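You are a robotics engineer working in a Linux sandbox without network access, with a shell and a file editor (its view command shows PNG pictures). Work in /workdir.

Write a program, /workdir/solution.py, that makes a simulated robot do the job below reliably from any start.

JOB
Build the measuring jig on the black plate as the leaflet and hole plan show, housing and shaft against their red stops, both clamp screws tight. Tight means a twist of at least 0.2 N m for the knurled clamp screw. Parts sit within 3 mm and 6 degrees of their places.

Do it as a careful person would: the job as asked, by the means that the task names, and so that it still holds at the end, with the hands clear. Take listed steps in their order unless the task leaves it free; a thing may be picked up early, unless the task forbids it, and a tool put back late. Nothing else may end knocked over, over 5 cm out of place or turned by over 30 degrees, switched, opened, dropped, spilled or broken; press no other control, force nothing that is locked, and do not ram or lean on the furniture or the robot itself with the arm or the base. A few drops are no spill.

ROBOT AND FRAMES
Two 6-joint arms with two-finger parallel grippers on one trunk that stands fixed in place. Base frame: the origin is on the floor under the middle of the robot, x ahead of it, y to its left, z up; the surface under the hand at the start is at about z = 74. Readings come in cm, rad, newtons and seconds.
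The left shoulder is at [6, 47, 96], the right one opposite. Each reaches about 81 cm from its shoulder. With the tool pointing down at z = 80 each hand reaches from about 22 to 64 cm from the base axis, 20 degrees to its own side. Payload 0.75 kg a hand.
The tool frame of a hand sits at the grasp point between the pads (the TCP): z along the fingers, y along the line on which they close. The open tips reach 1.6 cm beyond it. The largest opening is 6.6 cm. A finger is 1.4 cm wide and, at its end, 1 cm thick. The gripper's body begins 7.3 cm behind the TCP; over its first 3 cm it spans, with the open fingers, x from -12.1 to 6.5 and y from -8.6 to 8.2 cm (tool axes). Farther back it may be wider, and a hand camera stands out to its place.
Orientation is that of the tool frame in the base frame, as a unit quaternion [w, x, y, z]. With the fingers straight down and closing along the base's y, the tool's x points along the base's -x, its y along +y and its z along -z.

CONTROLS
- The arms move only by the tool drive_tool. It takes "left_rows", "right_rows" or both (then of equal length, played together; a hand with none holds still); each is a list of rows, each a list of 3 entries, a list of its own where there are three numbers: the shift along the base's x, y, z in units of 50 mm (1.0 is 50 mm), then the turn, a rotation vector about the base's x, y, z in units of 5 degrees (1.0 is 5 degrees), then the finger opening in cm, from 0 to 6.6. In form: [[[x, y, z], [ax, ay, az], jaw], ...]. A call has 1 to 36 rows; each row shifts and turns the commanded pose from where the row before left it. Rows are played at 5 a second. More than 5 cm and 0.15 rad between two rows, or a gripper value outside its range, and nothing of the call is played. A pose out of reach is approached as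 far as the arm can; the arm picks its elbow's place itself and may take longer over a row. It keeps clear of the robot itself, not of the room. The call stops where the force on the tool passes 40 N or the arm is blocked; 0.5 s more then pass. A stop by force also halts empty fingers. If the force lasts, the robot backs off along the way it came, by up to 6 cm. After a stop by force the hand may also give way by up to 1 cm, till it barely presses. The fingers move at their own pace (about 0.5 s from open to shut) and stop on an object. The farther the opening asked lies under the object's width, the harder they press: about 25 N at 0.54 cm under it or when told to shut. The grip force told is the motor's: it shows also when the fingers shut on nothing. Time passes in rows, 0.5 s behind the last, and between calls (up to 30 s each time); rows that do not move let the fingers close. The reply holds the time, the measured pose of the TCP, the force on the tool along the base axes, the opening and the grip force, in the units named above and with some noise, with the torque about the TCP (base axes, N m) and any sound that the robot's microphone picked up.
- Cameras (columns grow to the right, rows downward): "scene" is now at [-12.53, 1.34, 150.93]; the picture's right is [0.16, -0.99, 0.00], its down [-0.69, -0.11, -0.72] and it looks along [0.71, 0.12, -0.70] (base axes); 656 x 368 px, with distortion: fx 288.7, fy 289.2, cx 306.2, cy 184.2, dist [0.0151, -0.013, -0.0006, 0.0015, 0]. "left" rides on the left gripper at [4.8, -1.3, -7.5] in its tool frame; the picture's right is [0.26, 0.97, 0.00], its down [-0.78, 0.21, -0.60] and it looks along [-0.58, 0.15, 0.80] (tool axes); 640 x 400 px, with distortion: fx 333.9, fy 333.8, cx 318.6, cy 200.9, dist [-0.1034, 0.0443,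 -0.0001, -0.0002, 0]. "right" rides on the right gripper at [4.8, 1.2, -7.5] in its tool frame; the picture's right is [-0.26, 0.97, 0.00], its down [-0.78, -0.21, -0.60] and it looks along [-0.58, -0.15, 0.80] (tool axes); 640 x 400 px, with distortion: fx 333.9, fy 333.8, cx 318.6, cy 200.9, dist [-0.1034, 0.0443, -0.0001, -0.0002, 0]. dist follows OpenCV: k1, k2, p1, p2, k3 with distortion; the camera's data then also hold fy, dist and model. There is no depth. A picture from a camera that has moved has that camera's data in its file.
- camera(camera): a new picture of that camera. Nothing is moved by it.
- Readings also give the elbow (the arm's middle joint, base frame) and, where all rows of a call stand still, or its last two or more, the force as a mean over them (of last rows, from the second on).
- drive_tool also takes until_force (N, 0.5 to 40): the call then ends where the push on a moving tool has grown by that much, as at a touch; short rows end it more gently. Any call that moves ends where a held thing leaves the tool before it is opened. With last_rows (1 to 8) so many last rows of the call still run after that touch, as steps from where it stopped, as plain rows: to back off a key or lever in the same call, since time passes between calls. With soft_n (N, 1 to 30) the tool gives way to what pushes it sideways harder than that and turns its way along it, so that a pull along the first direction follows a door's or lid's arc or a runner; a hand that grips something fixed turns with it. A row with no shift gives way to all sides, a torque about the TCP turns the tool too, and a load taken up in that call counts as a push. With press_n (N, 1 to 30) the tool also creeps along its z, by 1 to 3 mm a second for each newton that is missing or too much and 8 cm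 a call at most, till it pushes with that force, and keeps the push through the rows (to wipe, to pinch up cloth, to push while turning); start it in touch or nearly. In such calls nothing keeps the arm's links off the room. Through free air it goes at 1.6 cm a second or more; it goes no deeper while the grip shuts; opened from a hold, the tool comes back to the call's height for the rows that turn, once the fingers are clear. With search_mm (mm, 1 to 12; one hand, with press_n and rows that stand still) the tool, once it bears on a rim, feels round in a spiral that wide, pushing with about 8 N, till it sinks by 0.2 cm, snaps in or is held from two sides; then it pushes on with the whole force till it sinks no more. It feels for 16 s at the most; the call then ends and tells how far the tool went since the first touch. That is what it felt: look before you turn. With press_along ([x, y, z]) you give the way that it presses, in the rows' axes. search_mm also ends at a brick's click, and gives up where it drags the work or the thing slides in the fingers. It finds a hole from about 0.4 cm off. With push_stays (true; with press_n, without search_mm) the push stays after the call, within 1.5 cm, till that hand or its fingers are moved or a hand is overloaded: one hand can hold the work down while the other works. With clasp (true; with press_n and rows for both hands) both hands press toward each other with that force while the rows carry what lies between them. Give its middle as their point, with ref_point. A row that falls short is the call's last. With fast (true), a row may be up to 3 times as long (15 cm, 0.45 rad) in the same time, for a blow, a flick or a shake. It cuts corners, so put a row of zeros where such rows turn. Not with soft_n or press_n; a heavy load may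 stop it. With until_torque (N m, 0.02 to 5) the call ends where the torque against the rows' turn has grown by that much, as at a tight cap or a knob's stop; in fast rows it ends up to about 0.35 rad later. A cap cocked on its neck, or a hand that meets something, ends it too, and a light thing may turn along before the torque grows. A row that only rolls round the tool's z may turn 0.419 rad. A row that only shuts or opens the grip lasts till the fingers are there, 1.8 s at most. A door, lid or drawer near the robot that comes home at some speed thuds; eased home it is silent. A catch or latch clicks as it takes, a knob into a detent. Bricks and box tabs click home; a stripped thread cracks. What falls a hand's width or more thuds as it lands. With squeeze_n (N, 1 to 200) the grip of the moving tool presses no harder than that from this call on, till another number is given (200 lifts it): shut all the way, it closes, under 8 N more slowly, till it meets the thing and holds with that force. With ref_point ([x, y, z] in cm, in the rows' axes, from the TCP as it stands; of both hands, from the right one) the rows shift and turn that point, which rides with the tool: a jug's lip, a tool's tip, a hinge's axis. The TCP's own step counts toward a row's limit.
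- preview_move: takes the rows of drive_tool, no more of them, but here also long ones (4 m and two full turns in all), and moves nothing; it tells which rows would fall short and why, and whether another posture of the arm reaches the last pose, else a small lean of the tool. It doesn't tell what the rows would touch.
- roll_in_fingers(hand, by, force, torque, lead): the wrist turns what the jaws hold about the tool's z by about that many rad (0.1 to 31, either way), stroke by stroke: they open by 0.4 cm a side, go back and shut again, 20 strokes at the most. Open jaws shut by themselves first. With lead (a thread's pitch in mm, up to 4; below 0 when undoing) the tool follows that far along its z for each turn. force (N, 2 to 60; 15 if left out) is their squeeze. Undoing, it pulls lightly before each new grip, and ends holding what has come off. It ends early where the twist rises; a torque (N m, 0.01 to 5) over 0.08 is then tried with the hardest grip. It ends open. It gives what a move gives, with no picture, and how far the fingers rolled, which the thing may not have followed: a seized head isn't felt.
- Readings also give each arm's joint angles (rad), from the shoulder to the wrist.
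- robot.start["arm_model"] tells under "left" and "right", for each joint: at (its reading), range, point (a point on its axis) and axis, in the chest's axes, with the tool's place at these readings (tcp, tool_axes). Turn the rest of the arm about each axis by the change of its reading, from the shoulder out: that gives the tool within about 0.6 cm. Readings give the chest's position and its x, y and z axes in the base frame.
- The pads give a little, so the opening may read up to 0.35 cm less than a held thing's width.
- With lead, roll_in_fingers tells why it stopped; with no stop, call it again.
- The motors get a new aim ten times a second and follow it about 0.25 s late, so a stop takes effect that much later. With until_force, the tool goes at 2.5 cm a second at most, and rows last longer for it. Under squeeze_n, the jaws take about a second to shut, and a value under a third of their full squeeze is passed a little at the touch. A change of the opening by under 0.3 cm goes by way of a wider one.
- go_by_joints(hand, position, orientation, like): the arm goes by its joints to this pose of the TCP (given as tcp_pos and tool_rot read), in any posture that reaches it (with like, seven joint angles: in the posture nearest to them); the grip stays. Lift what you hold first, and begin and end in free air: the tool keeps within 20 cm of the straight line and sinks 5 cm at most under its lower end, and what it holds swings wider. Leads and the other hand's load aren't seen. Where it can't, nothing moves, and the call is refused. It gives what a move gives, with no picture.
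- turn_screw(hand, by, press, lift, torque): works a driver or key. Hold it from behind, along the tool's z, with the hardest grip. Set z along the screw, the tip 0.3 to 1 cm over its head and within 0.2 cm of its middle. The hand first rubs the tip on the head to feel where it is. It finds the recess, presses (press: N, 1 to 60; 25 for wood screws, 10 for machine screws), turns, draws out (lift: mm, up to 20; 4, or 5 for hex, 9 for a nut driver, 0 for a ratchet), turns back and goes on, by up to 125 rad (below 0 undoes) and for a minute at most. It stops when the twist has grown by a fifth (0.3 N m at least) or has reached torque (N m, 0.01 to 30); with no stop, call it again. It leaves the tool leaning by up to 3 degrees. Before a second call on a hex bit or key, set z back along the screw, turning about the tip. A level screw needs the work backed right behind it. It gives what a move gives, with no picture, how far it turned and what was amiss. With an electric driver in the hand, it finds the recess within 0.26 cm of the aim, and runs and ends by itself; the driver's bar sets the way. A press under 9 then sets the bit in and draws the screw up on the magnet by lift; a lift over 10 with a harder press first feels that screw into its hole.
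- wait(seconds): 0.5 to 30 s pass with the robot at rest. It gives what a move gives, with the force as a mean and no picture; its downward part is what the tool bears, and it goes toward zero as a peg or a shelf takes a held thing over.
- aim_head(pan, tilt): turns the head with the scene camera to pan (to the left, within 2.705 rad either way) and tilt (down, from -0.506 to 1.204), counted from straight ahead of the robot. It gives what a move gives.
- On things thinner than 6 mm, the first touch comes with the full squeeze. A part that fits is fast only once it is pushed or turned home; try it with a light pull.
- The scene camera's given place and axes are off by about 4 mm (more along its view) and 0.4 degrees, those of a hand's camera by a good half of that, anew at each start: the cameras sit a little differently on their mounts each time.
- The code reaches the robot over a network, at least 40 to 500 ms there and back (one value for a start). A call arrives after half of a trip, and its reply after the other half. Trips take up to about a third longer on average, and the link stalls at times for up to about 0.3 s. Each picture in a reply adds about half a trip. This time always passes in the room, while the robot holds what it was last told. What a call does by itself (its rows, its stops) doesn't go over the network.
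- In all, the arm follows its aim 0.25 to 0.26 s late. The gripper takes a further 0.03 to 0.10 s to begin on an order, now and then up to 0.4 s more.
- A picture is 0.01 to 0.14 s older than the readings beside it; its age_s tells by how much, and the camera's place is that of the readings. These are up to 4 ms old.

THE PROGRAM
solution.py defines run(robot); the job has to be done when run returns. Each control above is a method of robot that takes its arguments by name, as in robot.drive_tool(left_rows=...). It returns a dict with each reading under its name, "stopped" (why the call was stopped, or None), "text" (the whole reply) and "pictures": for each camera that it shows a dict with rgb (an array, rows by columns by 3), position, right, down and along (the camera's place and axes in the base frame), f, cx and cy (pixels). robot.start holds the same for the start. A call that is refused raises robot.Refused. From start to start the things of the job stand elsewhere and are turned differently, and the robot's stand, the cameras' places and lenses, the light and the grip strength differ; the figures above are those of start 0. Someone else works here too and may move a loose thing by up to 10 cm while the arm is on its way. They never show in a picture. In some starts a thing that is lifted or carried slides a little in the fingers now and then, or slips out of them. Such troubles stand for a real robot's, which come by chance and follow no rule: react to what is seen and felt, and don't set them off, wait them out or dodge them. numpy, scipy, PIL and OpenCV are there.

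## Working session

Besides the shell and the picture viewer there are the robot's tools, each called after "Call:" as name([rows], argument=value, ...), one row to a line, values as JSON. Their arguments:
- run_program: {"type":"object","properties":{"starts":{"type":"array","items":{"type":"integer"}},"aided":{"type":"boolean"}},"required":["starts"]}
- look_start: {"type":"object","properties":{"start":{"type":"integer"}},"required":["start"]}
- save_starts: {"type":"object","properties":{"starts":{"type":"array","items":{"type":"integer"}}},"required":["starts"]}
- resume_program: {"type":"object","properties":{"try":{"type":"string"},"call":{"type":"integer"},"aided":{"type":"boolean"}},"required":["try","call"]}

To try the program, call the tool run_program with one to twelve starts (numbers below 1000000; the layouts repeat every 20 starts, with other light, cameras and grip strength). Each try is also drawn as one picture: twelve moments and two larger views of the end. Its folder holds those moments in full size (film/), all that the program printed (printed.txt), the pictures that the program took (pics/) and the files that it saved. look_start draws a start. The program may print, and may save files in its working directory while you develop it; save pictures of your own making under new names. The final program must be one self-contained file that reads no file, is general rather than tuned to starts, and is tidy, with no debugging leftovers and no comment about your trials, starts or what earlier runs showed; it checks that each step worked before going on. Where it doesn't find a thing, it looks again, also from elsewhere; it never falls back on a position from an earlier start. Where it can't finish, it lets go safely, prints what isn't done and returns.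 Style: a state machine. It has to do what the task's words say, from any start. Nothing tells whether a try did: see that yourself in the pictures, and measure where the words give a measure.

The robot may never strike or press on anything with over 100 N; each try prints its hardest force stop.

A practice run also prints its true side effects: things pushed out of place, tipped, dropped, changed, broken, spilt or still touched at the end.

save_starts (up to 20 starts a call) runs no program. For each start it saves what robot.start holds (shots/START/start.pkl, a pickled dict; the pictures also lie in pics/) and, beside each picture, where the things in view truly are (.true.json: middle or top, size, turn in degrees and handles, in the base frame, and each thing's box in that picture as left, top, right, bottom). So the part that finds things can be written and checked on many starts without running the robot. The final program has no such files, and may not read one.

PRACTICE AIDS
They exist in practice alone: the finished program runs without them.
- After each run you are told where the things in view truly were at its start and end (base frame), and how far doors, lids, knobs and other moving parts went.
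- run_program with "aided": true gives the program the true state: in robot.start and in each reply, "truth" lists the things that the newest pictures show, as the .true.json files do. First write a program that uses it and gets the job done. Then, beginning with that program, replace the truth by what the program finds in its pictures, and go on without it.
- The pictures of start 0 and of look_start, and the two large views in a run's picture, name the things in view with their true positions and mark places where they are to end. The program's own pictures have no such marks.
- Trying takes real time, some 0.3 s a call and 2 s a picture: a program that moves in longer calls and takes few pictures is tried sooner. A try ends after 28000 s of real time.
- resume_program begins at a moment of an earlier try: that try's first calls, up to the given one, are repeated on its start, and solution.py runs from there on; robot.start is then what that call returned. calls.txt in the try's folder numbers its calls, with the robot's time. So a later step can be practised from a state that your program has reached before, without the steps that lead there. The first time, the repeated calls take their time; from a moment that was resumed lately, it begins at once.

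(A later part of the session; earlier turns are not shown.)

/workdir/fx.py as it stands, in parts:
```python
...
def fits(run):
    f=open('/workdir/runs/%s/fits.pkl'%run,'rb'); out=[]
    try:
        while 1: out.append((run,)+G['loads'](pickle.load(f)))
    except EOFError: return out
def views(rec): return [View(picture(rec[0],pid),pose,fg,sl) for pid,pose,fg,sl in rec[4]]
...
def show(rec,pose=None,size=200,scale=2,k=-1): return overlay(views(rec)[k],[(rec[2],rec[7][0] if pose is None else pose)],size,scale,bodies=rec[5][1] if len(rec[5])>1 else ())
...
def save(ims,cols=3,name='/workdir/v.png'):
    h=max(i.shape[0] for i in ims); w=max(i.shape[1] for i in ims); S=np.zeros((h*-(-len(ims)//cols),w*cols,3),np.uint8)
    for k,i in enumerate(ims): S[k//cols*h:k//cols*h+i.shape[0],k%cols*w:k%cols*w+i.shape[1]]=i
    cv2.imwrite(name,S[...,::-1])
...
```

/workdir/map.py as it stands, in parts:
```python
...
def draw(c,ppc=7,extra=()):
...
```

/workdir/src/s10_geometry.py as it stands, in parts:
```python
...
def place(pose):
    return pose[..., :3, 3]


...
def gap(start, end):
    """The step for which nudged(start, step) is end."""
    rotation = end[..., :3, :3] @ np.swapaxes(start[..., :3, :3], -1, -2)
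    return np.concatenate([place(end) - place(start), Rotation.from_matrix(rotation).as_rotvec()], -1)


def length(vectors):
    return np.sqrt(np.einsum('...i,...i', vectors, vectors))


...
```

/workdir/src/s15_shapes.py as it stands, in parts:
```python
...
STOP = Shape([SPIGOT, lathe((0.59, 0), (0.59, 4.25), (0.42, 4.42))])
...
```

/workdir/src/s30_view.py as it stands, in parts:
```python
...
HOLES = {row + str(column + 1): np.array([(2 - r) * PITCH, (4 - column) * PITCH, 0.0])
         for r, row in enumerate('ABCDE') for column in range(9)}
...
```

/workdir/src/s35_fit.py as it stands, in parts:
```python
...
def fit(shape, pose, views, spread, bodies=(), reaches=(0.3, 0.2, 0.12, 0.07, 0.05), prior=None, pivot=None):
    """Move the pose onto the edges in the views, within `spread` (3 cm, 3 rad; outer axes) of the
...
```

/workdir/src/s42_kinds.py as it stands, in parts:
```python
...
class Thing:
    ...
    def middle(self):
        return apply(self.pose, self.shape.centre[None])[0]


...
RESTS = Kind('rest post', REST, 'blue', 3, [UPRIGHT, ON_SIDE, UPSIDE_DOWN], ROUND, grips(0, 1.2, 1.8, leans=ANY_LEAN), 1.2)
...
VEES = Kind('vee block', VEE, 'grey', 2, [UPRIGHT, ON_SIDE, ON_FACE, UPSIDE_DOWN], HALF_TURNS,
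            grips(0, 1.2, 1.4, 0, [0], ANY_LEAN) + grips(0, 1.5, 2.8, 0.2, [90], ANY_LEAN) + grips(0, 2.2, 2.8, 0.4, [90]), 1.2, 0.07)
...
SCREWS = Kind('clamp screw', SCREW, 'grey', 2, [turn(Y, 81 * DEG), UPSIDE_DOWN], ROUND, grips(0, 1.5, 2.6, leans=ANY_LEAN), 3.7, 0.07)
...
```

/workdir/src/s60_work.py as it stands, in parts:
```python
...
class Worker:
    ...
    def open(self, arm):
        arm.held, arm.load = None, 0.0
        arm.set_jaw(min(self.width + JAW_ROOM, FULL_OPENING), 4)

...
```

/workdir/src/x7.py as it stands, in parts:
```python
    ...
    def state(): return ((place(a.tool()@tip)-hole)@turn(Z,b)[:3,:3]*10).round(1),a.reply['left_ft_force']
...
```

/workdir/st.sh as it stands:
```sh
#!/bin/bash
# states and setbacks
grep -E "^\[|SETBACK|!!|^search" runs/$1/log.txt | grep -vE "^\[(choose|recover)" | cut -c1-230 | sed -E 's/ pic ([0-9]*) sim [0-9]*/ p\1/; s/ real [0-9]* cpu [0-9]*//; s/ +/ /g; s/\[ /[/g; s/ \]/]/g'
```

```bash
cd /workdir; ls runs/017_start4/pics | head -8; ls runs/017_start4/pics | wc -l; ls runs/017_start4/pics | grep -c true; python3 - <<'E'
import json,glob
f=sorted(glob.glob('runs/017_start4/pics/*.json'))[-1]; print(f, open(f).read()[:600])
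E
cat src/s15_shapes.py
```

```text
000_left.json
000_left.png
000_right.json
000_right.png
000_scene.json
000_scene.png
010_scene.json
010_scene.png
300
0
runs/017_start4/pics/977_left.json {"position": [36.63, -1.91, 95.97], "right": [-0.5849, -0.5978, -0.5483], "down": [-0.7722, 0.6171, 0.1508], "along": [0.2482, 0.5116, -0.8226], "f": 333.9, "cx": 318.6, "cy": 200.9, "fy": 333.8, "dist": [-0.1034, 0.0443, -0.0001, -0.0002, 0], "model": "radial", "age_s": 0.035}


# ---------------------------------------------------------------------------------------------
# Shapes, each a union of convex pieces
# ---------------------------------------------------------------------------------------------

def circle(radius, z=0.0, x=0.0, y=0.0, count=24):
    angles = (np.arange(count) + 0.5) * 2 * np.pi / count
    return np.c_[x + radius * np.cos(angles), y + radius * np.sin(angles), np.full(count, z)]


def lathe(*profile):
    """Corners of a turned piece, given as (radius, z) pairs."""
    return np.vstack([circle(radius, z) for radius, z in profile])


def rod(radius, bottom, top, chamfer=0.0):
    return lathe((radius - chamfer, bottom), (radius, bottom + chamfer), (radius, top - chamfer), (radius - chamfer, top))


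def sphere(radius, z):
    heights = np.linspace(-1, 1, 202)[1:-1]
    angles, widths = np.arange(200) * np.pi * (3 - 5 ** 0.5), np.sqrt(1 - heights ** 2)
    return np.c_[widths * np.cos(angles), widths * np.sin(angles), heights] * radius * 1.012 + [0, 0, z]


def prism(outline, axis, low, high):
    return np.vstack([np.insert(np.array(outline, float), axis, end, axis=1) for end in (low, high)])


class Shape:
    """`marks` are (radius, z, x, y, facing) of the rims of holes, which show but are no obstacle."""

    def __init__(self, pieces, marks=(), spacing=0.25):
        self.corners = np.vstack(pieces)
        self.centre = (self.corners.min(0) + self.corners.max(0)) / 2
        self.radius = length(self.corners - self.centre).max()
        hulls = [ConvexHull(piece) for piece in pieces]
        self.planes = [np.unique(hull.equations.round(6), axis=0) for hull in hulls]
        rows = []
        for hull, own in zip(hulls, self.planes):
            found = np.vstack([self.along_edge(*hull.points[np.delete(hull.simplices[face], k)],
                                               *hull.equations[[face, other], :3], spacing)
                               for (face, k), other in np.ndenumerate(hull.neighbors)
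                               if face < other and hull.equations[face, :3] @ hull.equations[other, :3] < 0.9999])
            for planes in self.planes:
                if planes is not own:
                    found = found[(found[:, :3] @ planes[:, :3].T + planes[:, 3]).max(1) > 0.01]
            rows.append(found)
        self.skin = np.vstack([self.corners] + [found[:, :3] for found in rows])
        self.skin = self.skin[np.unique((self.skin / spacing).round(), axis=0, return_index=True)[1]]
        for radius, z, x, y, facing in marks:
            rim = circle(radius, z, x, y, 16)
            rows += [self.along_edge(a, b, [0, 0, facing], [0, 0, facing], spacing) for a, b in zip(rim, np.roll(rim, 1, 0))]
        rows = np.vstack(rows)
        self.points, self.tangents, self.first, self.second = np.split(rows[:, :12], 4, axis=1)
        self.lengths = rows[:, 12]
        bend = (self.first * self.second).sum(1)
        self.sharp = (bend < 0.82) | (bend > 0.99999)

    @staticmethod
    def along_edge(start, end, first, second, spacing):
        count = int(length(end - start) / spacing) + 1
        points = start + (np.arange(count)[:, None] + 0.5) / count * (end - start)
        return np.c_[points, np.tile(np.r_[unit(end - start), first, second, length(end - start) / count], (count, 1))]

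    def distance(self, points):
        """Distance to the shape, negative inside; a little short off its corners."""
        return np.min([(planes[:, :3] @ points.T + planes[:, 3:]).max(0) for planes in self.planes], axis=0)

    def entry(self, eye, rays, grow=0.0):
        """How far along each ray the shape, grown by a margin, begins; infinite for a miss."""
        nearest = np.full(len(rays), np.inf)
        for planes in self.planes:
            outside = planes[:, :3] @ eye + planes[:, 3] - grow + 1e-9
            rates = (planes[:, :3] / -outside[:, None]) @ rays.T
            enters = rates[outside > 0].min(0, initial=1e6)
            hit = enters > rates[outside < 0].max(0, initial=1e-9)
            nearest[hit] = np.minimum(nearest[hit], 1 / enters[hit])
        return nearest

    def edges(self, eye):
        """Indices of the edge points that show from here, the directions across them, and which of
        them lie on the outline, where that direction points outward."""
        sight = self.points - eye
        first, second = (sight * self.first).sum(1) < 0, (sight * self.second).sum(1) < 0
        index = np.nonzero((first != second) | (first & self.sharp))[0]
        index = index[self.entry(eye, sight[index], -0.015) > 1 - 0.03 / length(sight[index])]
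        across = unit(np.cross(self.tangents[index], sight[index]))
        across *= np.where((across * (self.first + self.second)[index]).sum(1) < 0, -1, 1)[:, None]
        return index, across, np.isinf(self.entry(eye, sight[index] + 0.06 * across))


def box(half_x, half_y, bottom, top):
    return grid([-half_x, half_x], [-half_y, half_y], [bottom, top])


# Parts that go into a hole have their origin where the spigot begins, and z up.
SPIGOT = lathe((0.32, -1.2), (0.39, -1.05), (0.39, 0))
REST = Shape([SPIGOT, rod(0.9, 0, 2.0, 0.07)])
STOP = Shape([SPIGOT, lathe((0.59, 0), (0.59, 4.25), (0.42, 4.42))])
HEEL = Shape([SPIGOT, rod(0.79, 0, 3.19), lathe((0.3, 3.19), (0.3, 3.68), (0.2, 3.8))])
BALL = Shape([SPIGOT, lathe((0.9, 0), (0.9, 1.4), (0.29, 1.8)), rod(0.29, 1.8, 3.6), sphere(1.0, 4.42)])
VEE = Shape([SPIGOT] + [prism([(0, 0), (side * 1.4, 0), (side * 1.4, 3.0), (side * 1.13, 3.0), (0, 1.87)], Y, -0.7, 0.7)
                        for side in (-1, 1)])
HOUSING = Shape([grid([-4.1, 6.7], [-4.2, 2.4], [0, 1.2]), rod(1.75, 1.2, 2.8)], [(1.07, 2.8, 0, 0, 1)], 0.4)
SHAFT = Shape([rod(0.8, -5.03, 5.03), rod(1.2, -1.3, 1.3)], spacing=0.35)
STRAP = Shape([prism([(x, side * y) for x, y in ((-3.8, 0.6), (-2.65, 0.9), (3.8, 0.9)) for side in (-1, 1)], Z, 0, 1)],
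              [(radius, z, x, 0, 2 * z - 1) for radius, x in ((0.45, 0), (0.35, 3)) for z in (0, 1)], 0.3)
SCREW = Shape([lathe((0.31, -4.97), (0.37, -4.9), (0.37, 0)), rod(0.78, 0, 0.9), lathe((1.17, 0.9), (1.29, 1.02), (1.29, 2.1))])

# What stays where it is. The plate's origin is on its top, that of the others on the table.
TABLE = -2.0
PLATE = Shape([box(8.25, 14.3, TABLE, 0), box(8.25, 16.4, TABLE, TABLE + 0.35)], spacing=1.0)
PIN_RACK = Shape([box(10.65, 7.6, 0, 2.1), box(10.65, 9.0, 0, 0.4)], spacing=0.8)
SCREW_RACK = Shape([box(1.5, 5.05, 0, 3.75), box(1.5, 6.6, 0, 0.4)], spacing=0.5)
CRADLE = Shape([box(6.2, 2.2, 0, 0.25)] + [box(0.45, 0.3, 0.25, 1.55) + at for at in grid([-3.8, 3.8], [-1.15, 1.15], [0])],
               spacing=0.5)
SHEET = Shape([prism([(0, 0), (14.85, 25.9), (15.5, 25.9), (19, 0)], Y, -21, 21)], spacing=3.0)

# The robot's own deck (base frame); the foot of an arm and a parked arm (frame of its shoulder).
DECK = Shape([grid([-45, 18.5], [-68, 68], [76, 83.3])], spacing=10.0)
TURRET = Shape([rod(9.5, -13, 4)], spacing=5.0)
PARKED_ARM = Shape([grid([-10, 37], [-10, 10], [-4, 36])], spacing=10.0)

# The finger on the tool's +y side with the gripper shut, and the rest of the hand.
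FINGER_PIECES = [np.vstack([grid([-0.25, 0.75], [0.03, 0.28], [1.8]), grid([-2.6, 2.35], [0.6, 3.0], [-5.3]),
                            grid([-2.9, 2.65], [1.2], [-5.3])]),
                 np.vstack([grid([-2.3, 2.2], [0.8, 2.7], [-4.2]), grid([-2.9, 2.85], [0.6, 3.0], [-5.3]),
                            grid([-2.4, 2.4], [0.6, 4.0], [-7.3])])]
FINGERS = {side: Shape([piece * [1, side, 1] for piece in FINGER_PIECES], spacing=0.5) for side in (-1, 1)}


def finger_bodies(tool, opening):
    return [(shape, tool @ shift(y=side * opening / 2)) for side, shape in FINGERS.items()]


def hull_points(corners, spacing):
    """Points all over the faces of a convex piece, about `spacing` apart."""
    hull, points = ConvexHull(corners), []
    for a, b, c in hull.points[hull.simplices]:
        shares = grid(*[np.linspace(0, 1, int(2 * max(length(b - a), length(c - a)) / spacing) + 2)] * 2)
        points.append(a + shares[shares.sum(1) < 1.001] @ [b - a, c - a])
    points = np.vstack([hull.points[hull.vertices]] + points)
    first = np.unique((points / spacing).round(), axis=0, return_index=True)[1]
    return points[np.union1d(first, np.arange(len(hull.vertices)))]


FINGER_POINTS = np.vstack([hull_points(FINGER_PIECES[0], 0.7), hull_points(FINGER_PIECES[1], 1.5)])
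PALM_POINTS = np.vstack([hull_points(grid(*sides), spacing) for *sides, spacing in (
    ([-2.7, 2.2], [-8.6, 8.6], [-10, -7.3], 1.6), ([2.2, 6.5], [-2.9, 2.9], [-10.3, -7.3], 1.5),
    ([-12.1, -6.5], [-2.4, 2.4], [-14.3, -9.7], 2.0), ([-6.5, 2.5], [-3.5, 3.5], [-23, -10], 3.5))])


def hand_points(opening):
    """Points on the hand in the tool frame, and the room (cm) that each needs around it."""
    finger = FINGER_POINTS + [0, opening / 2, 0]
    points = np.vstack([finger, finger * [1, -1, 1], PALM_POINTS])
    return points, np.interp(points[:, Z], [-10, -5, 1.8], [0.9, 0.35, 0.1])


def clearance(poses, points, needs, bodies, floor=TABLE, enough=1.0):
    """For each pose: how much more room than they need its points have, up to `enough`."""
    world, needs = apply(poses, points), np.broadcast_to(needs, len(points))
    room = np.minimum(world[..., Z] - floor - needs, enough)
    for shape, pose in bodies:
        corners = apply(pose, shape.corners)
        low, high = corners.min(0) - enough - 1, corners.max(0) + enough + 1
        i, j = np.nonzero((world[..., Z] < high[Z]) & (world[..., Y] > low[Y]) & (world[..., Y] < high[Y]))
        near = (world[i, j, X] > low[X]) & (world[i, j, X] < high[X])
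        i, j = i[near], j[near]
        room[i, j] = np.minimum(room[i, j], shape.distance(apply(inverse(pose), world[i, j])) - needs[j])
    return room.min(-1)
```

```bash
cd /workdir; export OPENBLAS_NUM_THREADS=1; cat fake.py | head -60; cat > q.py <<'E'
from fx import *
ims=[]
for run,call,hole in (('017_start4',591,'C2'),('017_start6',738,'A3')):
    F=[r for r in fits(run) if r[1]==call and r[2] is STOP and length(place(r[3])-HOLES[hole])<.5]
    r=F[0]; print(len(r[4]), gap(r[3],r[7][0])*[10,10,10,57,57,57], r[7][1:])
    free=fit(STOP,r[7][0],views(r),(.3,.3,.3,.1,.1,.1),r[5][1]); print('free',gap(r[3],free[0])*[10,10,10,57,57,57],free[1:])
    ims+=[show(r,None,130,3,k) for k in range(3)]
save(ims,3)
E
timeout 300 python3 -u q.py
```

```text
# offline stand-in for the robot: ideal joints, blank pictures
from dv import *
class Fake:
    Refused=RuntimeError
    def __init__(s,start):
        s.start=start; s.reply=dict(start); s.reply['stopped']=None; s.calls=0; s.rows=0
        s.cmd={k:Arm.read_tool(type('a',(),dict(side=k)),start) for k in('left','right')}
        s.mount={k:inverse(s.cmd[k])@camera_pose(start['pictures'][k]) for k in s.cmd}
    def out(s):
        s.calls+=1
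        for k,T in s.cmd.items():
            x,y,z,w=Rotation.from_matrix(T[:3,:3]).as_quat(); s.reply[k+'_tcp_pos']=place(T).tolist(); s.reply[k+'_tool_rot']=[w,x,y,z]
        return dict(s.reply)
    def drive_tool(s,**kw):
        for k in s.cmd:
            for a,b,j in kw.get(k+'_rows',[]):
                assert length(np.array(a))<=1 and length(np.array(b))*5*DEG<=.15,(a,b); s.rows+=1
                s.cmd[k]=nudged(s.cmd[k],np.r_[np.array(a)*5,np.array(b)*5*DEG]); s.reply[k+'_opening']=j
        return s.out()
    def go_by_joints(s,hand,position,orientation,like):
        w,x,y,z=orientation; s.cmd[hand]=pose_from(Rotation.from_quat([x,y,z,w]).as_matrix(),position); return s.out()
    def aim_head(s,**kw): return s.out()
    def camera(s,camera):
        p=dict(s.start['pictures'][camera])
        if camera!='scene':
            C=s.cmd[camera]@s.mount[camera]; p.update(position=place(C),right=C[:3,0],down=C[:3,1],along=C[:3,2])
        return dict(pictures={camera:p})
Arm.lag=lambda s,j,w: np.zeros(6)
import json
CS={2:(56,-5),3:(41,0),4:(41,10),5:(41,10),13:(41,10),17:(41,10),6:(51,0),19:(51,0),10:(56,0),11:(41,20),16:(36,5)}
def centre(k): return np.r_[CS.get(k%20,(46,5)),76]
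def thaw(path):
    D=pickle.load(open(path,'rb')); c=Cell(Fake(D['start'])); c.sheets,c.mat=D['sheets'],D['mat']; A={a.side:a for a in c.arms}
    for a in c.arms: a.base,a.errors=D['arms'][a.side]
    for side,p,j,o in D['views']:
        v=HandView.__new__(HandView); v.picture,v.arm,v.joints,v.opening=p,A[side],j,o; View.__init__(v,p,np.eye(4)); v.update(); c.views.append(v)
    c.seen_mat=D.get('seen_mat',c.seen_mat); K={k.name:k for g in LOOKALIKES for k in g}; c.things=[Thing(K[n],p) for n,p in D.get('things',[])]; return c
def truths(k):
    T={}
    for cam in('scene','left','right'):
        for t in json.load(open('/workdir/shots/%d/pics/000_%s.true.json'%(k%20,cam)))['things']: T[tuple(t['centre'])]=t
    return [(t['name'],np.array(t['centre'])-centre(k),t['yaw'],t['tilt']) for t in T.values()]
3 [ 0.05 -0.82  0.05 -4.39 -0.17  0.53] (np.float64(0.7770879932146647), np.float64(20.094203848175624))
free [ 0.2   0.6   0.01 -3.06 -0.3   0.51] (np.float64(0.8389303919183149), np.float64(22.285482152546383))
3 [-1.58  0.09  0.18  0.27  6.48 -0.65] (np.float64(0.7995566902985791), np.float64(18.481523659614133))
free [ 0.58 -0.04 -0.03  0.01  3.95 -0.82] (np.float64(0.8515586890317489), np.float64(18.906686259312384))
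```

View /workdir/v.png

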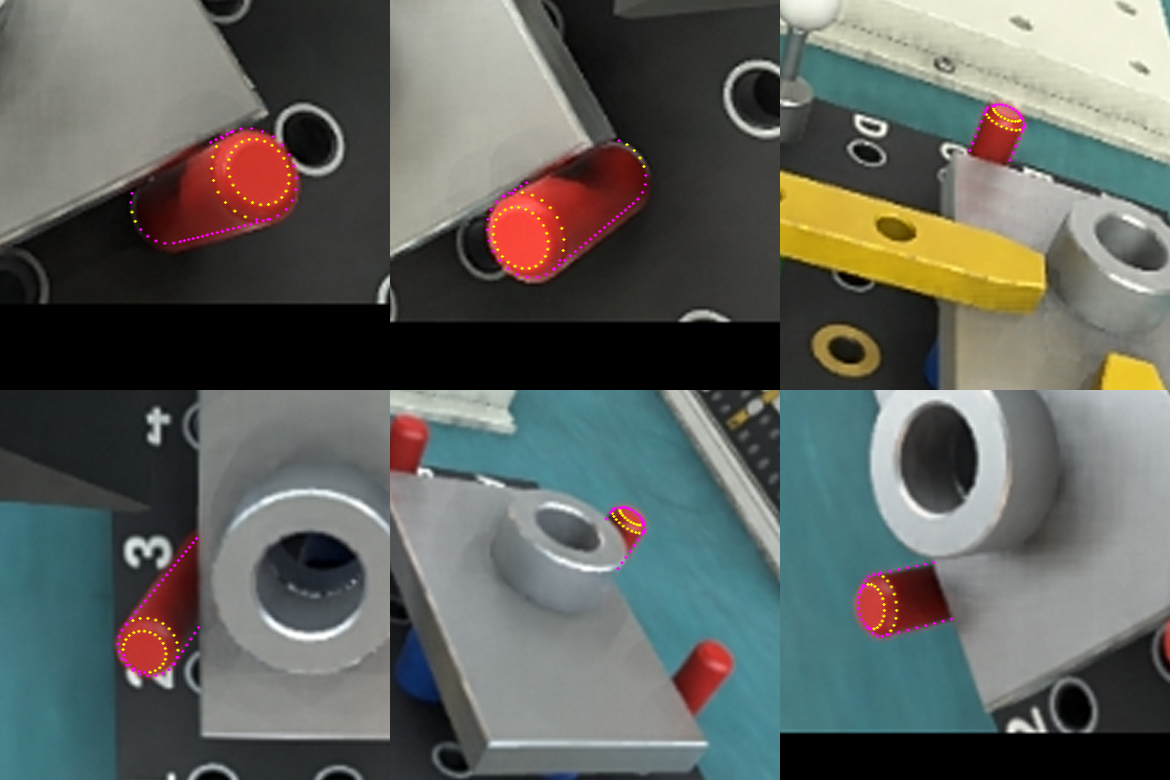

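```bash
cd /workdir; export OPENBLAS_NUM_THREADS=1; cat map.py tp.py ts.py; ls runs/017_start2/st runs/017_start10/st runs/017_start12/st | tr '\n' ' '
```

```text
from tp import *
COL={'blue':(60,90,255),'red':(255,60,60),'green':(40,200,60),'yellow':(230,200,40),'grey':(170,170,170)}
def draw(c,ppc=7,extra=()):
    W,H=int(120*ppc),int(75*ppc); im=np.full((H,W,3),255,np.uint8)
    P=lambda p:np.c_[(60-p[:,1])*ppc,(40-p[:,0])*ppc].astype(np.int32)
    def body(shape,pose,col):
        cv2.fillConvexPoly(im,cv2.convexHull(P(apply(pose,shape.corners))),col); cv2.polylines(im,[cv2.convexHull(P(apply(pose,shape.corners)))],True,(0,0,0))
    cv2.polylines(im,[P(np.asarray(c.seen_mat))],True,(0,150,0))
    for s in c.sheets: body(SHEET,s,(235,235,200))
    body(PLATE,UPRIGHT,(60,60,60))
    for t in sorted(c.things,key=lambda t:t.kind.loose): body(t.shape,t.pose,COL[t.kind.colour] if t.kind.loose else (220,220,220))
    for s,p,col in extra: body(s,p,col)
    for a in c.arms:
        p=P(place(a.base@a.shoulder)[None])[0]
        for r in (55,60,65): cv2.circle(im,tuple(int(v) for v in p),int(r*ppc),(200,150,200))
    return im
if __name__=='__main__':
    save([draw(load(int(k))) for k in sys.argv[1].split(',')],2)
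from fx import *
import dv
G['LOG']=lambda *a,**k:None
def load(k):
    runs=sorted(glob.glob('/workdir/runs/01[6-9]_start*/st/start')+glob.glob('/workdir/runs/0[2-9]*_start*/st/start'))
    runs=[r.split('/')[3] for r in runs if int(r.split('/')[3].split('start')[1])%20==k]
    if runs:
        c=state(runs[0],min(int(n[:-4]) for n in os.listdir('/workdir/runs/%s/st'%runs[0]) if n[0]!='s')).cell
        c.things=[(lambda n:(n))(Thing(t.kind,t.pose)) for t in c.things]; return c
    c=thaw(glob.glob('/workdir/runs/01[23]_start%d/cell.pkl'%k)[0]); c.sheets,T=pickle.load(open('/workdir/things%d.pkl'%k,'rb')); K={k.name:k for k in ALL_KINDS}
    c.things=[Thing(K[n],p) for n,p in T]; c.seen_mat=mat_outline(bare_mat(c.views),c.seen_mat); return c
tl=lambda T:'%3.0f%s'%(np.arccos(min(1,-T[2,2]))/DEG,'c' if T[2,0]<0 else 'd')
nm=lambda K:K.name.split()[0 if K not in(SCREWS,BALLS) else 1][:5]
def step(c,F,seat,m,quiet=False):
    th=m.thing
    if isinstance(m,Sweep):
        print(' SWEEP',nm(th.kind),th.middle().round(1),m.arm.side[0],tl(m.start),(place(m.end)-place(m.start)).round(1)[:2],'%.1f'%Planner(c,th).grasp_cost(m.after),end=';'); th.pose=m.after; th.sweeps+=1; return
    if not quiet and (m.cost>3.5 or m.seat is not seat): print(' %s>%s %s %.1f%s%s;'%(nm(th.kind),m.seat.name[-4:],m.arm.side[0],m.cost,tl(m.tool),tl(m.stance@m.hold)),end='')
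    th.pose=m.seat.pose; th.seat=seat if m.seat is seat else None
if __name__=='__main__':
  for k in map(int,sys.argv[1].split(',')):
    c=load(k); F=Foreman(c); t=time.process_time(); print('==',k,centre(k)[:2]); n=0
    while F.open_seats() and n<40:
        seat=F.open_seats()[0]; m=F.early_move(); n+=1
        if m: print(' early',end='')
        m=m or F.next_move(seat)
        if m is None:
            C=[th for th in F.loose() if th.kind is seat.kind]; print(' NO ROUTE',seat.kind.name,seat.name,[th.middle().round(1) for th in C],end='')
            th=C[0] if C else Thing(seat.kind,seat.pose); th.pose,th.seat=seat.pose,seat; c.things=list(dict.fromkeys(c.things+[th])); continue
        step(c,F,seat,m)
    print('\n  moves',n,'cpu %.0f'%(time.process_time()-t))
# stress: one thing displaced at a random time; plan until it is seated
from tp import *
from map import draw
seed=int(sys.argv[1]); N=int(sys.argv[2]); LS=[0,1,5,8,11,14,16,18,2,3,6,7,10,12,17]
only=[int(a) for a in sys.argv[3].split(',')] if len(sys.argv)>3 else None
def make(n):
    r=np.random.default_rng(seed*1000+n); k=LS[r.integers(len(LS))]; c=load(k); F=Foreman(c)
    j=r.integers(18)
    for seat in JIG[:j]:
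        C=[t for t in F.loose() if t.kind is seat.kind]; th=C[r.integers(len(C))] if C else Thing(seat.kind,seat.pose); th.pose,th.seat=seat.pose,seat; c.things=list(dict.fromkeys(c.things+[th]))
    C=[t for t in F.loose() if t.kind is JIG[j].kind]
    if not C: return None
    th=C[r.integers(len(C))]; K=th.kind
    while 1:
        a,d=r.uniform(0,6.3),r.uniform(3,10); at=th.middle()+d*np.array([np.cos(a),np.sin(a),0]); lie=K.lies[r.integers(len(K.lies))] if r.random()<.4 else K.lies[0]
        ly=turn(Z,r.uniform(0,6.3))@lie@shift(*-K.shape.centre); P=shift(at[0],at[1],TABLE-apply(ly,K.shape.corners)[:,2].min())@ly
        sk=apply(P,K.shape.skin)
        if distance_to(Planner(c,th).obstacles,sk+[0,0,.05]).min()>.2 and within(c.seen_mat,sk,1).all(): break
    th.pose=P
    for o in C:
        if o is not th: c.things.remove(o)
    return k,c,F,th,JIG[j]
for n in only or range(N):
    s=make(n)
    if not s: continue
    k,c,F,th,seat=s; t=time.process_time(); print(n,'L%d'%k,nm(th.kind),th.middle().round(1),'up %.1f'%th.pose[2,2],end=':'); ok=False
    for _ in range(14):
        m=F.next_move(seat)
        if m is None: break
        step(c,F,seat,m)
        if m.thing.seat: ok=True; break
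    print(' OK' if ok else ' FAIL','%.0f'%(time.process_time()-t))
    if not ok: save([draw(c)],1,'/tmp/f_%d_%d.png'%(seed,n))
runs/017_start10/st: 1006.pkl 102.pkl 1052.pkl 137.pkl 141.pkl 1440.pkl 1450.pkl 1457.pkl 1463.pkl 1469.pkl 1475.pkl 148.pkl 1481.pkl 1487.pkl 1494.pkl 1500.pkl 1506.pkl 157.pkl 189.pkl 224.pkl 258.pkl 295.pkl 323.pkl 370.pkl 403.pkl 439.pkl 471.pkl 512.pkl 519.pkl 530.pkl 560.pkl 591.pkl 627.pkl 670.pkl 711.pkl 73.pkl 758.pkl 791.pkl 802.pkl 81.pkl 818.pkl 830.pkl 879.pkl 88.pkl 930.pkl 95.pkl 965.pkl 975.pkl 995.pkl start  runs/017_start12/st: 105.pkl 109.pkl 116.pkl 125.pkl 157.pkl 190.pkl 198.pkl 205.pkl 212.pkl 220.pkl 226.pkl 232.pkl 238.pkl 244.pkl 250.pkl 75.pkl start  runs/017_start2/st: 100.pkl 133.pkl 167.pkl 201.pkl 212.pkl 216.pkl 223.pkl 233.pkl 260.pkl 296.pkl 346.pkl 379.pkl 411.pkl 450.pkl 488.pkl 522.pkl 555.pkl 587.pkl 640.pkl 673.pkl 710.pkl 714.pkl 724.pkl 732.pkl 74.pkl 744.pkl 752.pkl 759.pkl 763.pkl 775.pkl 780.pkl 792.pkl 796.pkl 808.pkl 815.pkl 821.pkl 827.pkl 83.pkl 833.pkl 90.pkl 93.pkl 94.pkl 97.pkl start 
```

```bash
cd /workdir; ./st.sh 017_start2 | cut -c1-150 | head -70; ./st.sh 017_start10 | grep -E "sweep|screw" | cut -c1-150 | head -20
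```

```text
[prepare] call 0 p0 
[survey] call 39 p11 
search 0 20 [] []
[sweep] call 74 p22 strap [16.53 -42.12 -1.51] [-5.52 0.94 0.]
[search] call 83 p22 
search 0 2 [] []
[sweep] call 90 p24 vee block [10.97 18.28 -1.3] [-2.29 1.22 0.]
SETBACK a move would leave the reach of the arm
[sweep] call 93 p24 vee block [10.97 18.28 -1.3] [-2.29 1.22 0.]
SETBACK a move would leave the reach of the arm
[sweep] call 94 p24 vee block [10.97 18.28 -1.3] [-2.59 0.25 0.]
 !! 97 None {'left hand out of reach, approached as far as the arm can': 'row 4 (row 4: joint 2 at its end (1 is at the shoulder); short by 0.6 cm and
SETBACK the left arm was stopped: out of reach
[sweep] call 97 p24 vee block [10.97 18.28 -1.3] [-2.29 1.22 0.]
SETBACK a move would leave the reach of the arm
[fetch] call 100 p24 rest post [1.81 46.94 -0.37] > B3 left cost 3.1 lean 33c w1.8
[put] call 114 p27 lean 34c
[fetch] call 133 p29 rest post [-16.52 9.82 -0.39] > B5 right cost 2.4 lean 33c w1.8
[put] call 148 p32 lean 34c
[fetch] call 167 p34 rest post [-2.05 40.34 -1.02] > C4 left cost 5.2 lean 24c w1.8
[put] call 186 p37 lean 45d
SETBACK the rest post is not well seated at C4
[inspect] call 201 p39 
[fetch] call 212 p42 rest post [0.23 3.1 0.48] > C4 right cost 2.7 lean 34c w1.8
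SETBACK the rest post is not where it was
[search] call 216 p43 
search 0 2 [] []
[inspect] call 223 p45 
[fetch] call 233 p48 rest post [-2.45 6.97 1.6] > the mat right cost 15.3 lean 45d w1.8
[put] call 247 p51 lean 45c
[fetch] call 260 p53 rest post [-3.99 -30.85 -1.21] > C4 right cost 5.7 lean 34d w1.8
[put] call 274 p56 lean 56c
[fetch] call 296 p58 stop pin [-2.79 24.65 1.75] > A3 left cost 4.5 lean 45d w1.2
[put] call 312 p61 lean 45d
[fetch] call 346 p64 stop pin [8.45 30.01 1.74] > E2 left cost 9.5 lean 22c w1.2
[put] call 359 p67 lean 23c
[fetch] call 379 p69 stop pin [-5.95 8.96 1.6] > A5 right cost 3.7 lean 40d w1.2
[put] call 393 p72 lean 39d
[fetch] call 411 p74 stop pin [-8.38 30.06 1.78] > E3 left cost 7.6 lean 22c w1.2
[put] call 428 p77 lean 23c
[fetch] call 450 p79 stop pin [-6.05 6.07 1.68] > A9 right cost 1.7 lean 34d w1.2
[put] call 465 p82 lean 34d
[fetch] call 488 p84 stop pin [2.87 35.41 1.69] > C2 left cost 1.7 lean 23c w1.2
[put] call 502 p87 lean 23c
[fetch] call 522 p89 heel post [-12.69 14.73 0.53] > B7 right cost 2.2 lean 35c w1.6
[put] call 537 p92 lean 34c
[fetch] call 555 p94 heel post [7.2 42.22 0.52] > E4 left cost 1.6 lean 22c w1.6
[put] call 570 p97 lean 23c
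[fetch] call 587 p99 reference ball [-6.13 45.49 1.34] > E1 left cost 2.1 lean 34d w1.8
[put] call 602 p102 lean 34d
[fetch] call 640 p106 vee block [-13.6 30.74 0.14] > E3 left cost 9.2 lean 22d w1.4
[put] call 655 p109 lean 23d
[fetch] call 673 p111 vee block [-6.02 5.94 0.9] > B9 right cost 3.0 lean 20c w2.8
[put] call 693 p114 lean 23c
[sweep] call 710 p116 vee block [10.97 18.28 -1.3] [-2.29 1.22 0.]
SETBACK a move would leave the reach of the arm
[inspect] call 714 p116 
[sweep] call 724 p119 vee block [10.97 18.28 -1.3] [-2.59 0.25 0.]
 !! 732 None {'left hand out of reach, approached as far as the arm can': 'row 3 (row 3: joint 2 at its end (1 is at the shoulder); short by 0.5 cm an
SETBACK the left arm was stopped: out of reach
[inspect] call 732 p119 
[sweep] call 744 p122 vee block [10.97 18.28 -1.3] [-3.92 -1.19 0.]
[search] call 752 p122 
search 0 2 [] []
[sweep] call 759 p124 vee block [9.78 16.9 -1.31] [-1.4 2.19 0.]
 !! 763 None {'left hand out of reach, approached as far as the arm can': 'row 3 (row 3: joint 2 at its end (1 is at the shoulder); short by 0.6 cm an
SETBACK the left arm was stopped: out of reach
[inspect] call 763 p124 
[sweep] call 775 p127 vee block [9.78 16.9 -1.31] [-0.45 2.56 0.]
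 !! 780 None {'left hand out of reach, approached as far as the arm can': 'row 3 (row 3: joint 2 at its end (1 is at the shoulder); short by 0.6 cm an
[sweep] call 73 p22 clamp screw [14.63 -28.27 -1.08] [-0.66 -7.07 0.]
[sweep] call 88 p24 clamp screw [14.32 -28.59 -0.9] [1.86 1.81 0.]
[fetch] call 1006 p188 clamp screw [3.55 -25.79 -1.08] > B6 right cost 2.9 lean 25c w2.6
SETBACK no way to bring a clamp screw to D4
SETBACK no way to bring a clamp screw to D4
SETBACK no way to bring a clamp screw to D4
SETBACK no way to bring a clamp screw to D4
SETBACK no way to bring a clamp screw to D4
SETBACK no way to bring a clamp screw to D4
SETBACK no way to bring a clamp screw to D4
SETBACK no way to bring a clamp screw to D4
SETBACK no way to bring a clamp screw to D4
SETBACK no way to bring a clamp screw to D4
```

```bash
cd /workdir; export OPENBLAS_NUM_THREADS=1; cat > q.py <<'E'
from map import *
c2=state('017_start2',74).cell; c10=state('017_start10',73).cell; c12=state('017_start12',198).cell
ims=[draw(c,9)[60:620,60:1060] for c in (c2,c10)]
for c,K in ((c2,VEES),(c10,SCREWS),(c12,RESTS)):
    for t in c.things:
        if t.kind is K: print(K.name,t.middle().round(1),t.pose[:3,:3].round(2).tolist())
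save(ims,1)
E
timeout 300 python3 -u q.py
```

```text
vee block [11.  18.3 -1.3] [[0.96, -0.0, 0.29], [0.29, 0.0, -0.96], [0.0, 1.0, 0.0]]
vee block [-13.6  30.7   0.1] [[0.76, 0.65, -0.01], [-0.65, 0.76, 0.01], [0.01, -0.0, 1.0]]
clamp screw [  3.6 -25.8  -1.1] [[-0.1, -0.77, -0.63], [0.12, -0.64, 0.76], [-0.99, 0.0, 0.16]]
clamp screw [ 14.6 -28.3  -1.1] [[0.05, 0.95, 0.29], [-0.14, 0.3, -0.94], [-0.99, 0.0, 0.15]]
rest post [3.  6.  0.4] [[-1.0, 0.01, 0.0], [-0.01, -1.0, -0.01], [0.0, -0.01, 1.0]]
rest post [ 3.  -0.   0.4] [[0.26, -0.96, 0.0], [0.96, 0.26, -0.0], [0.0, 0.0, 1.0]]
```

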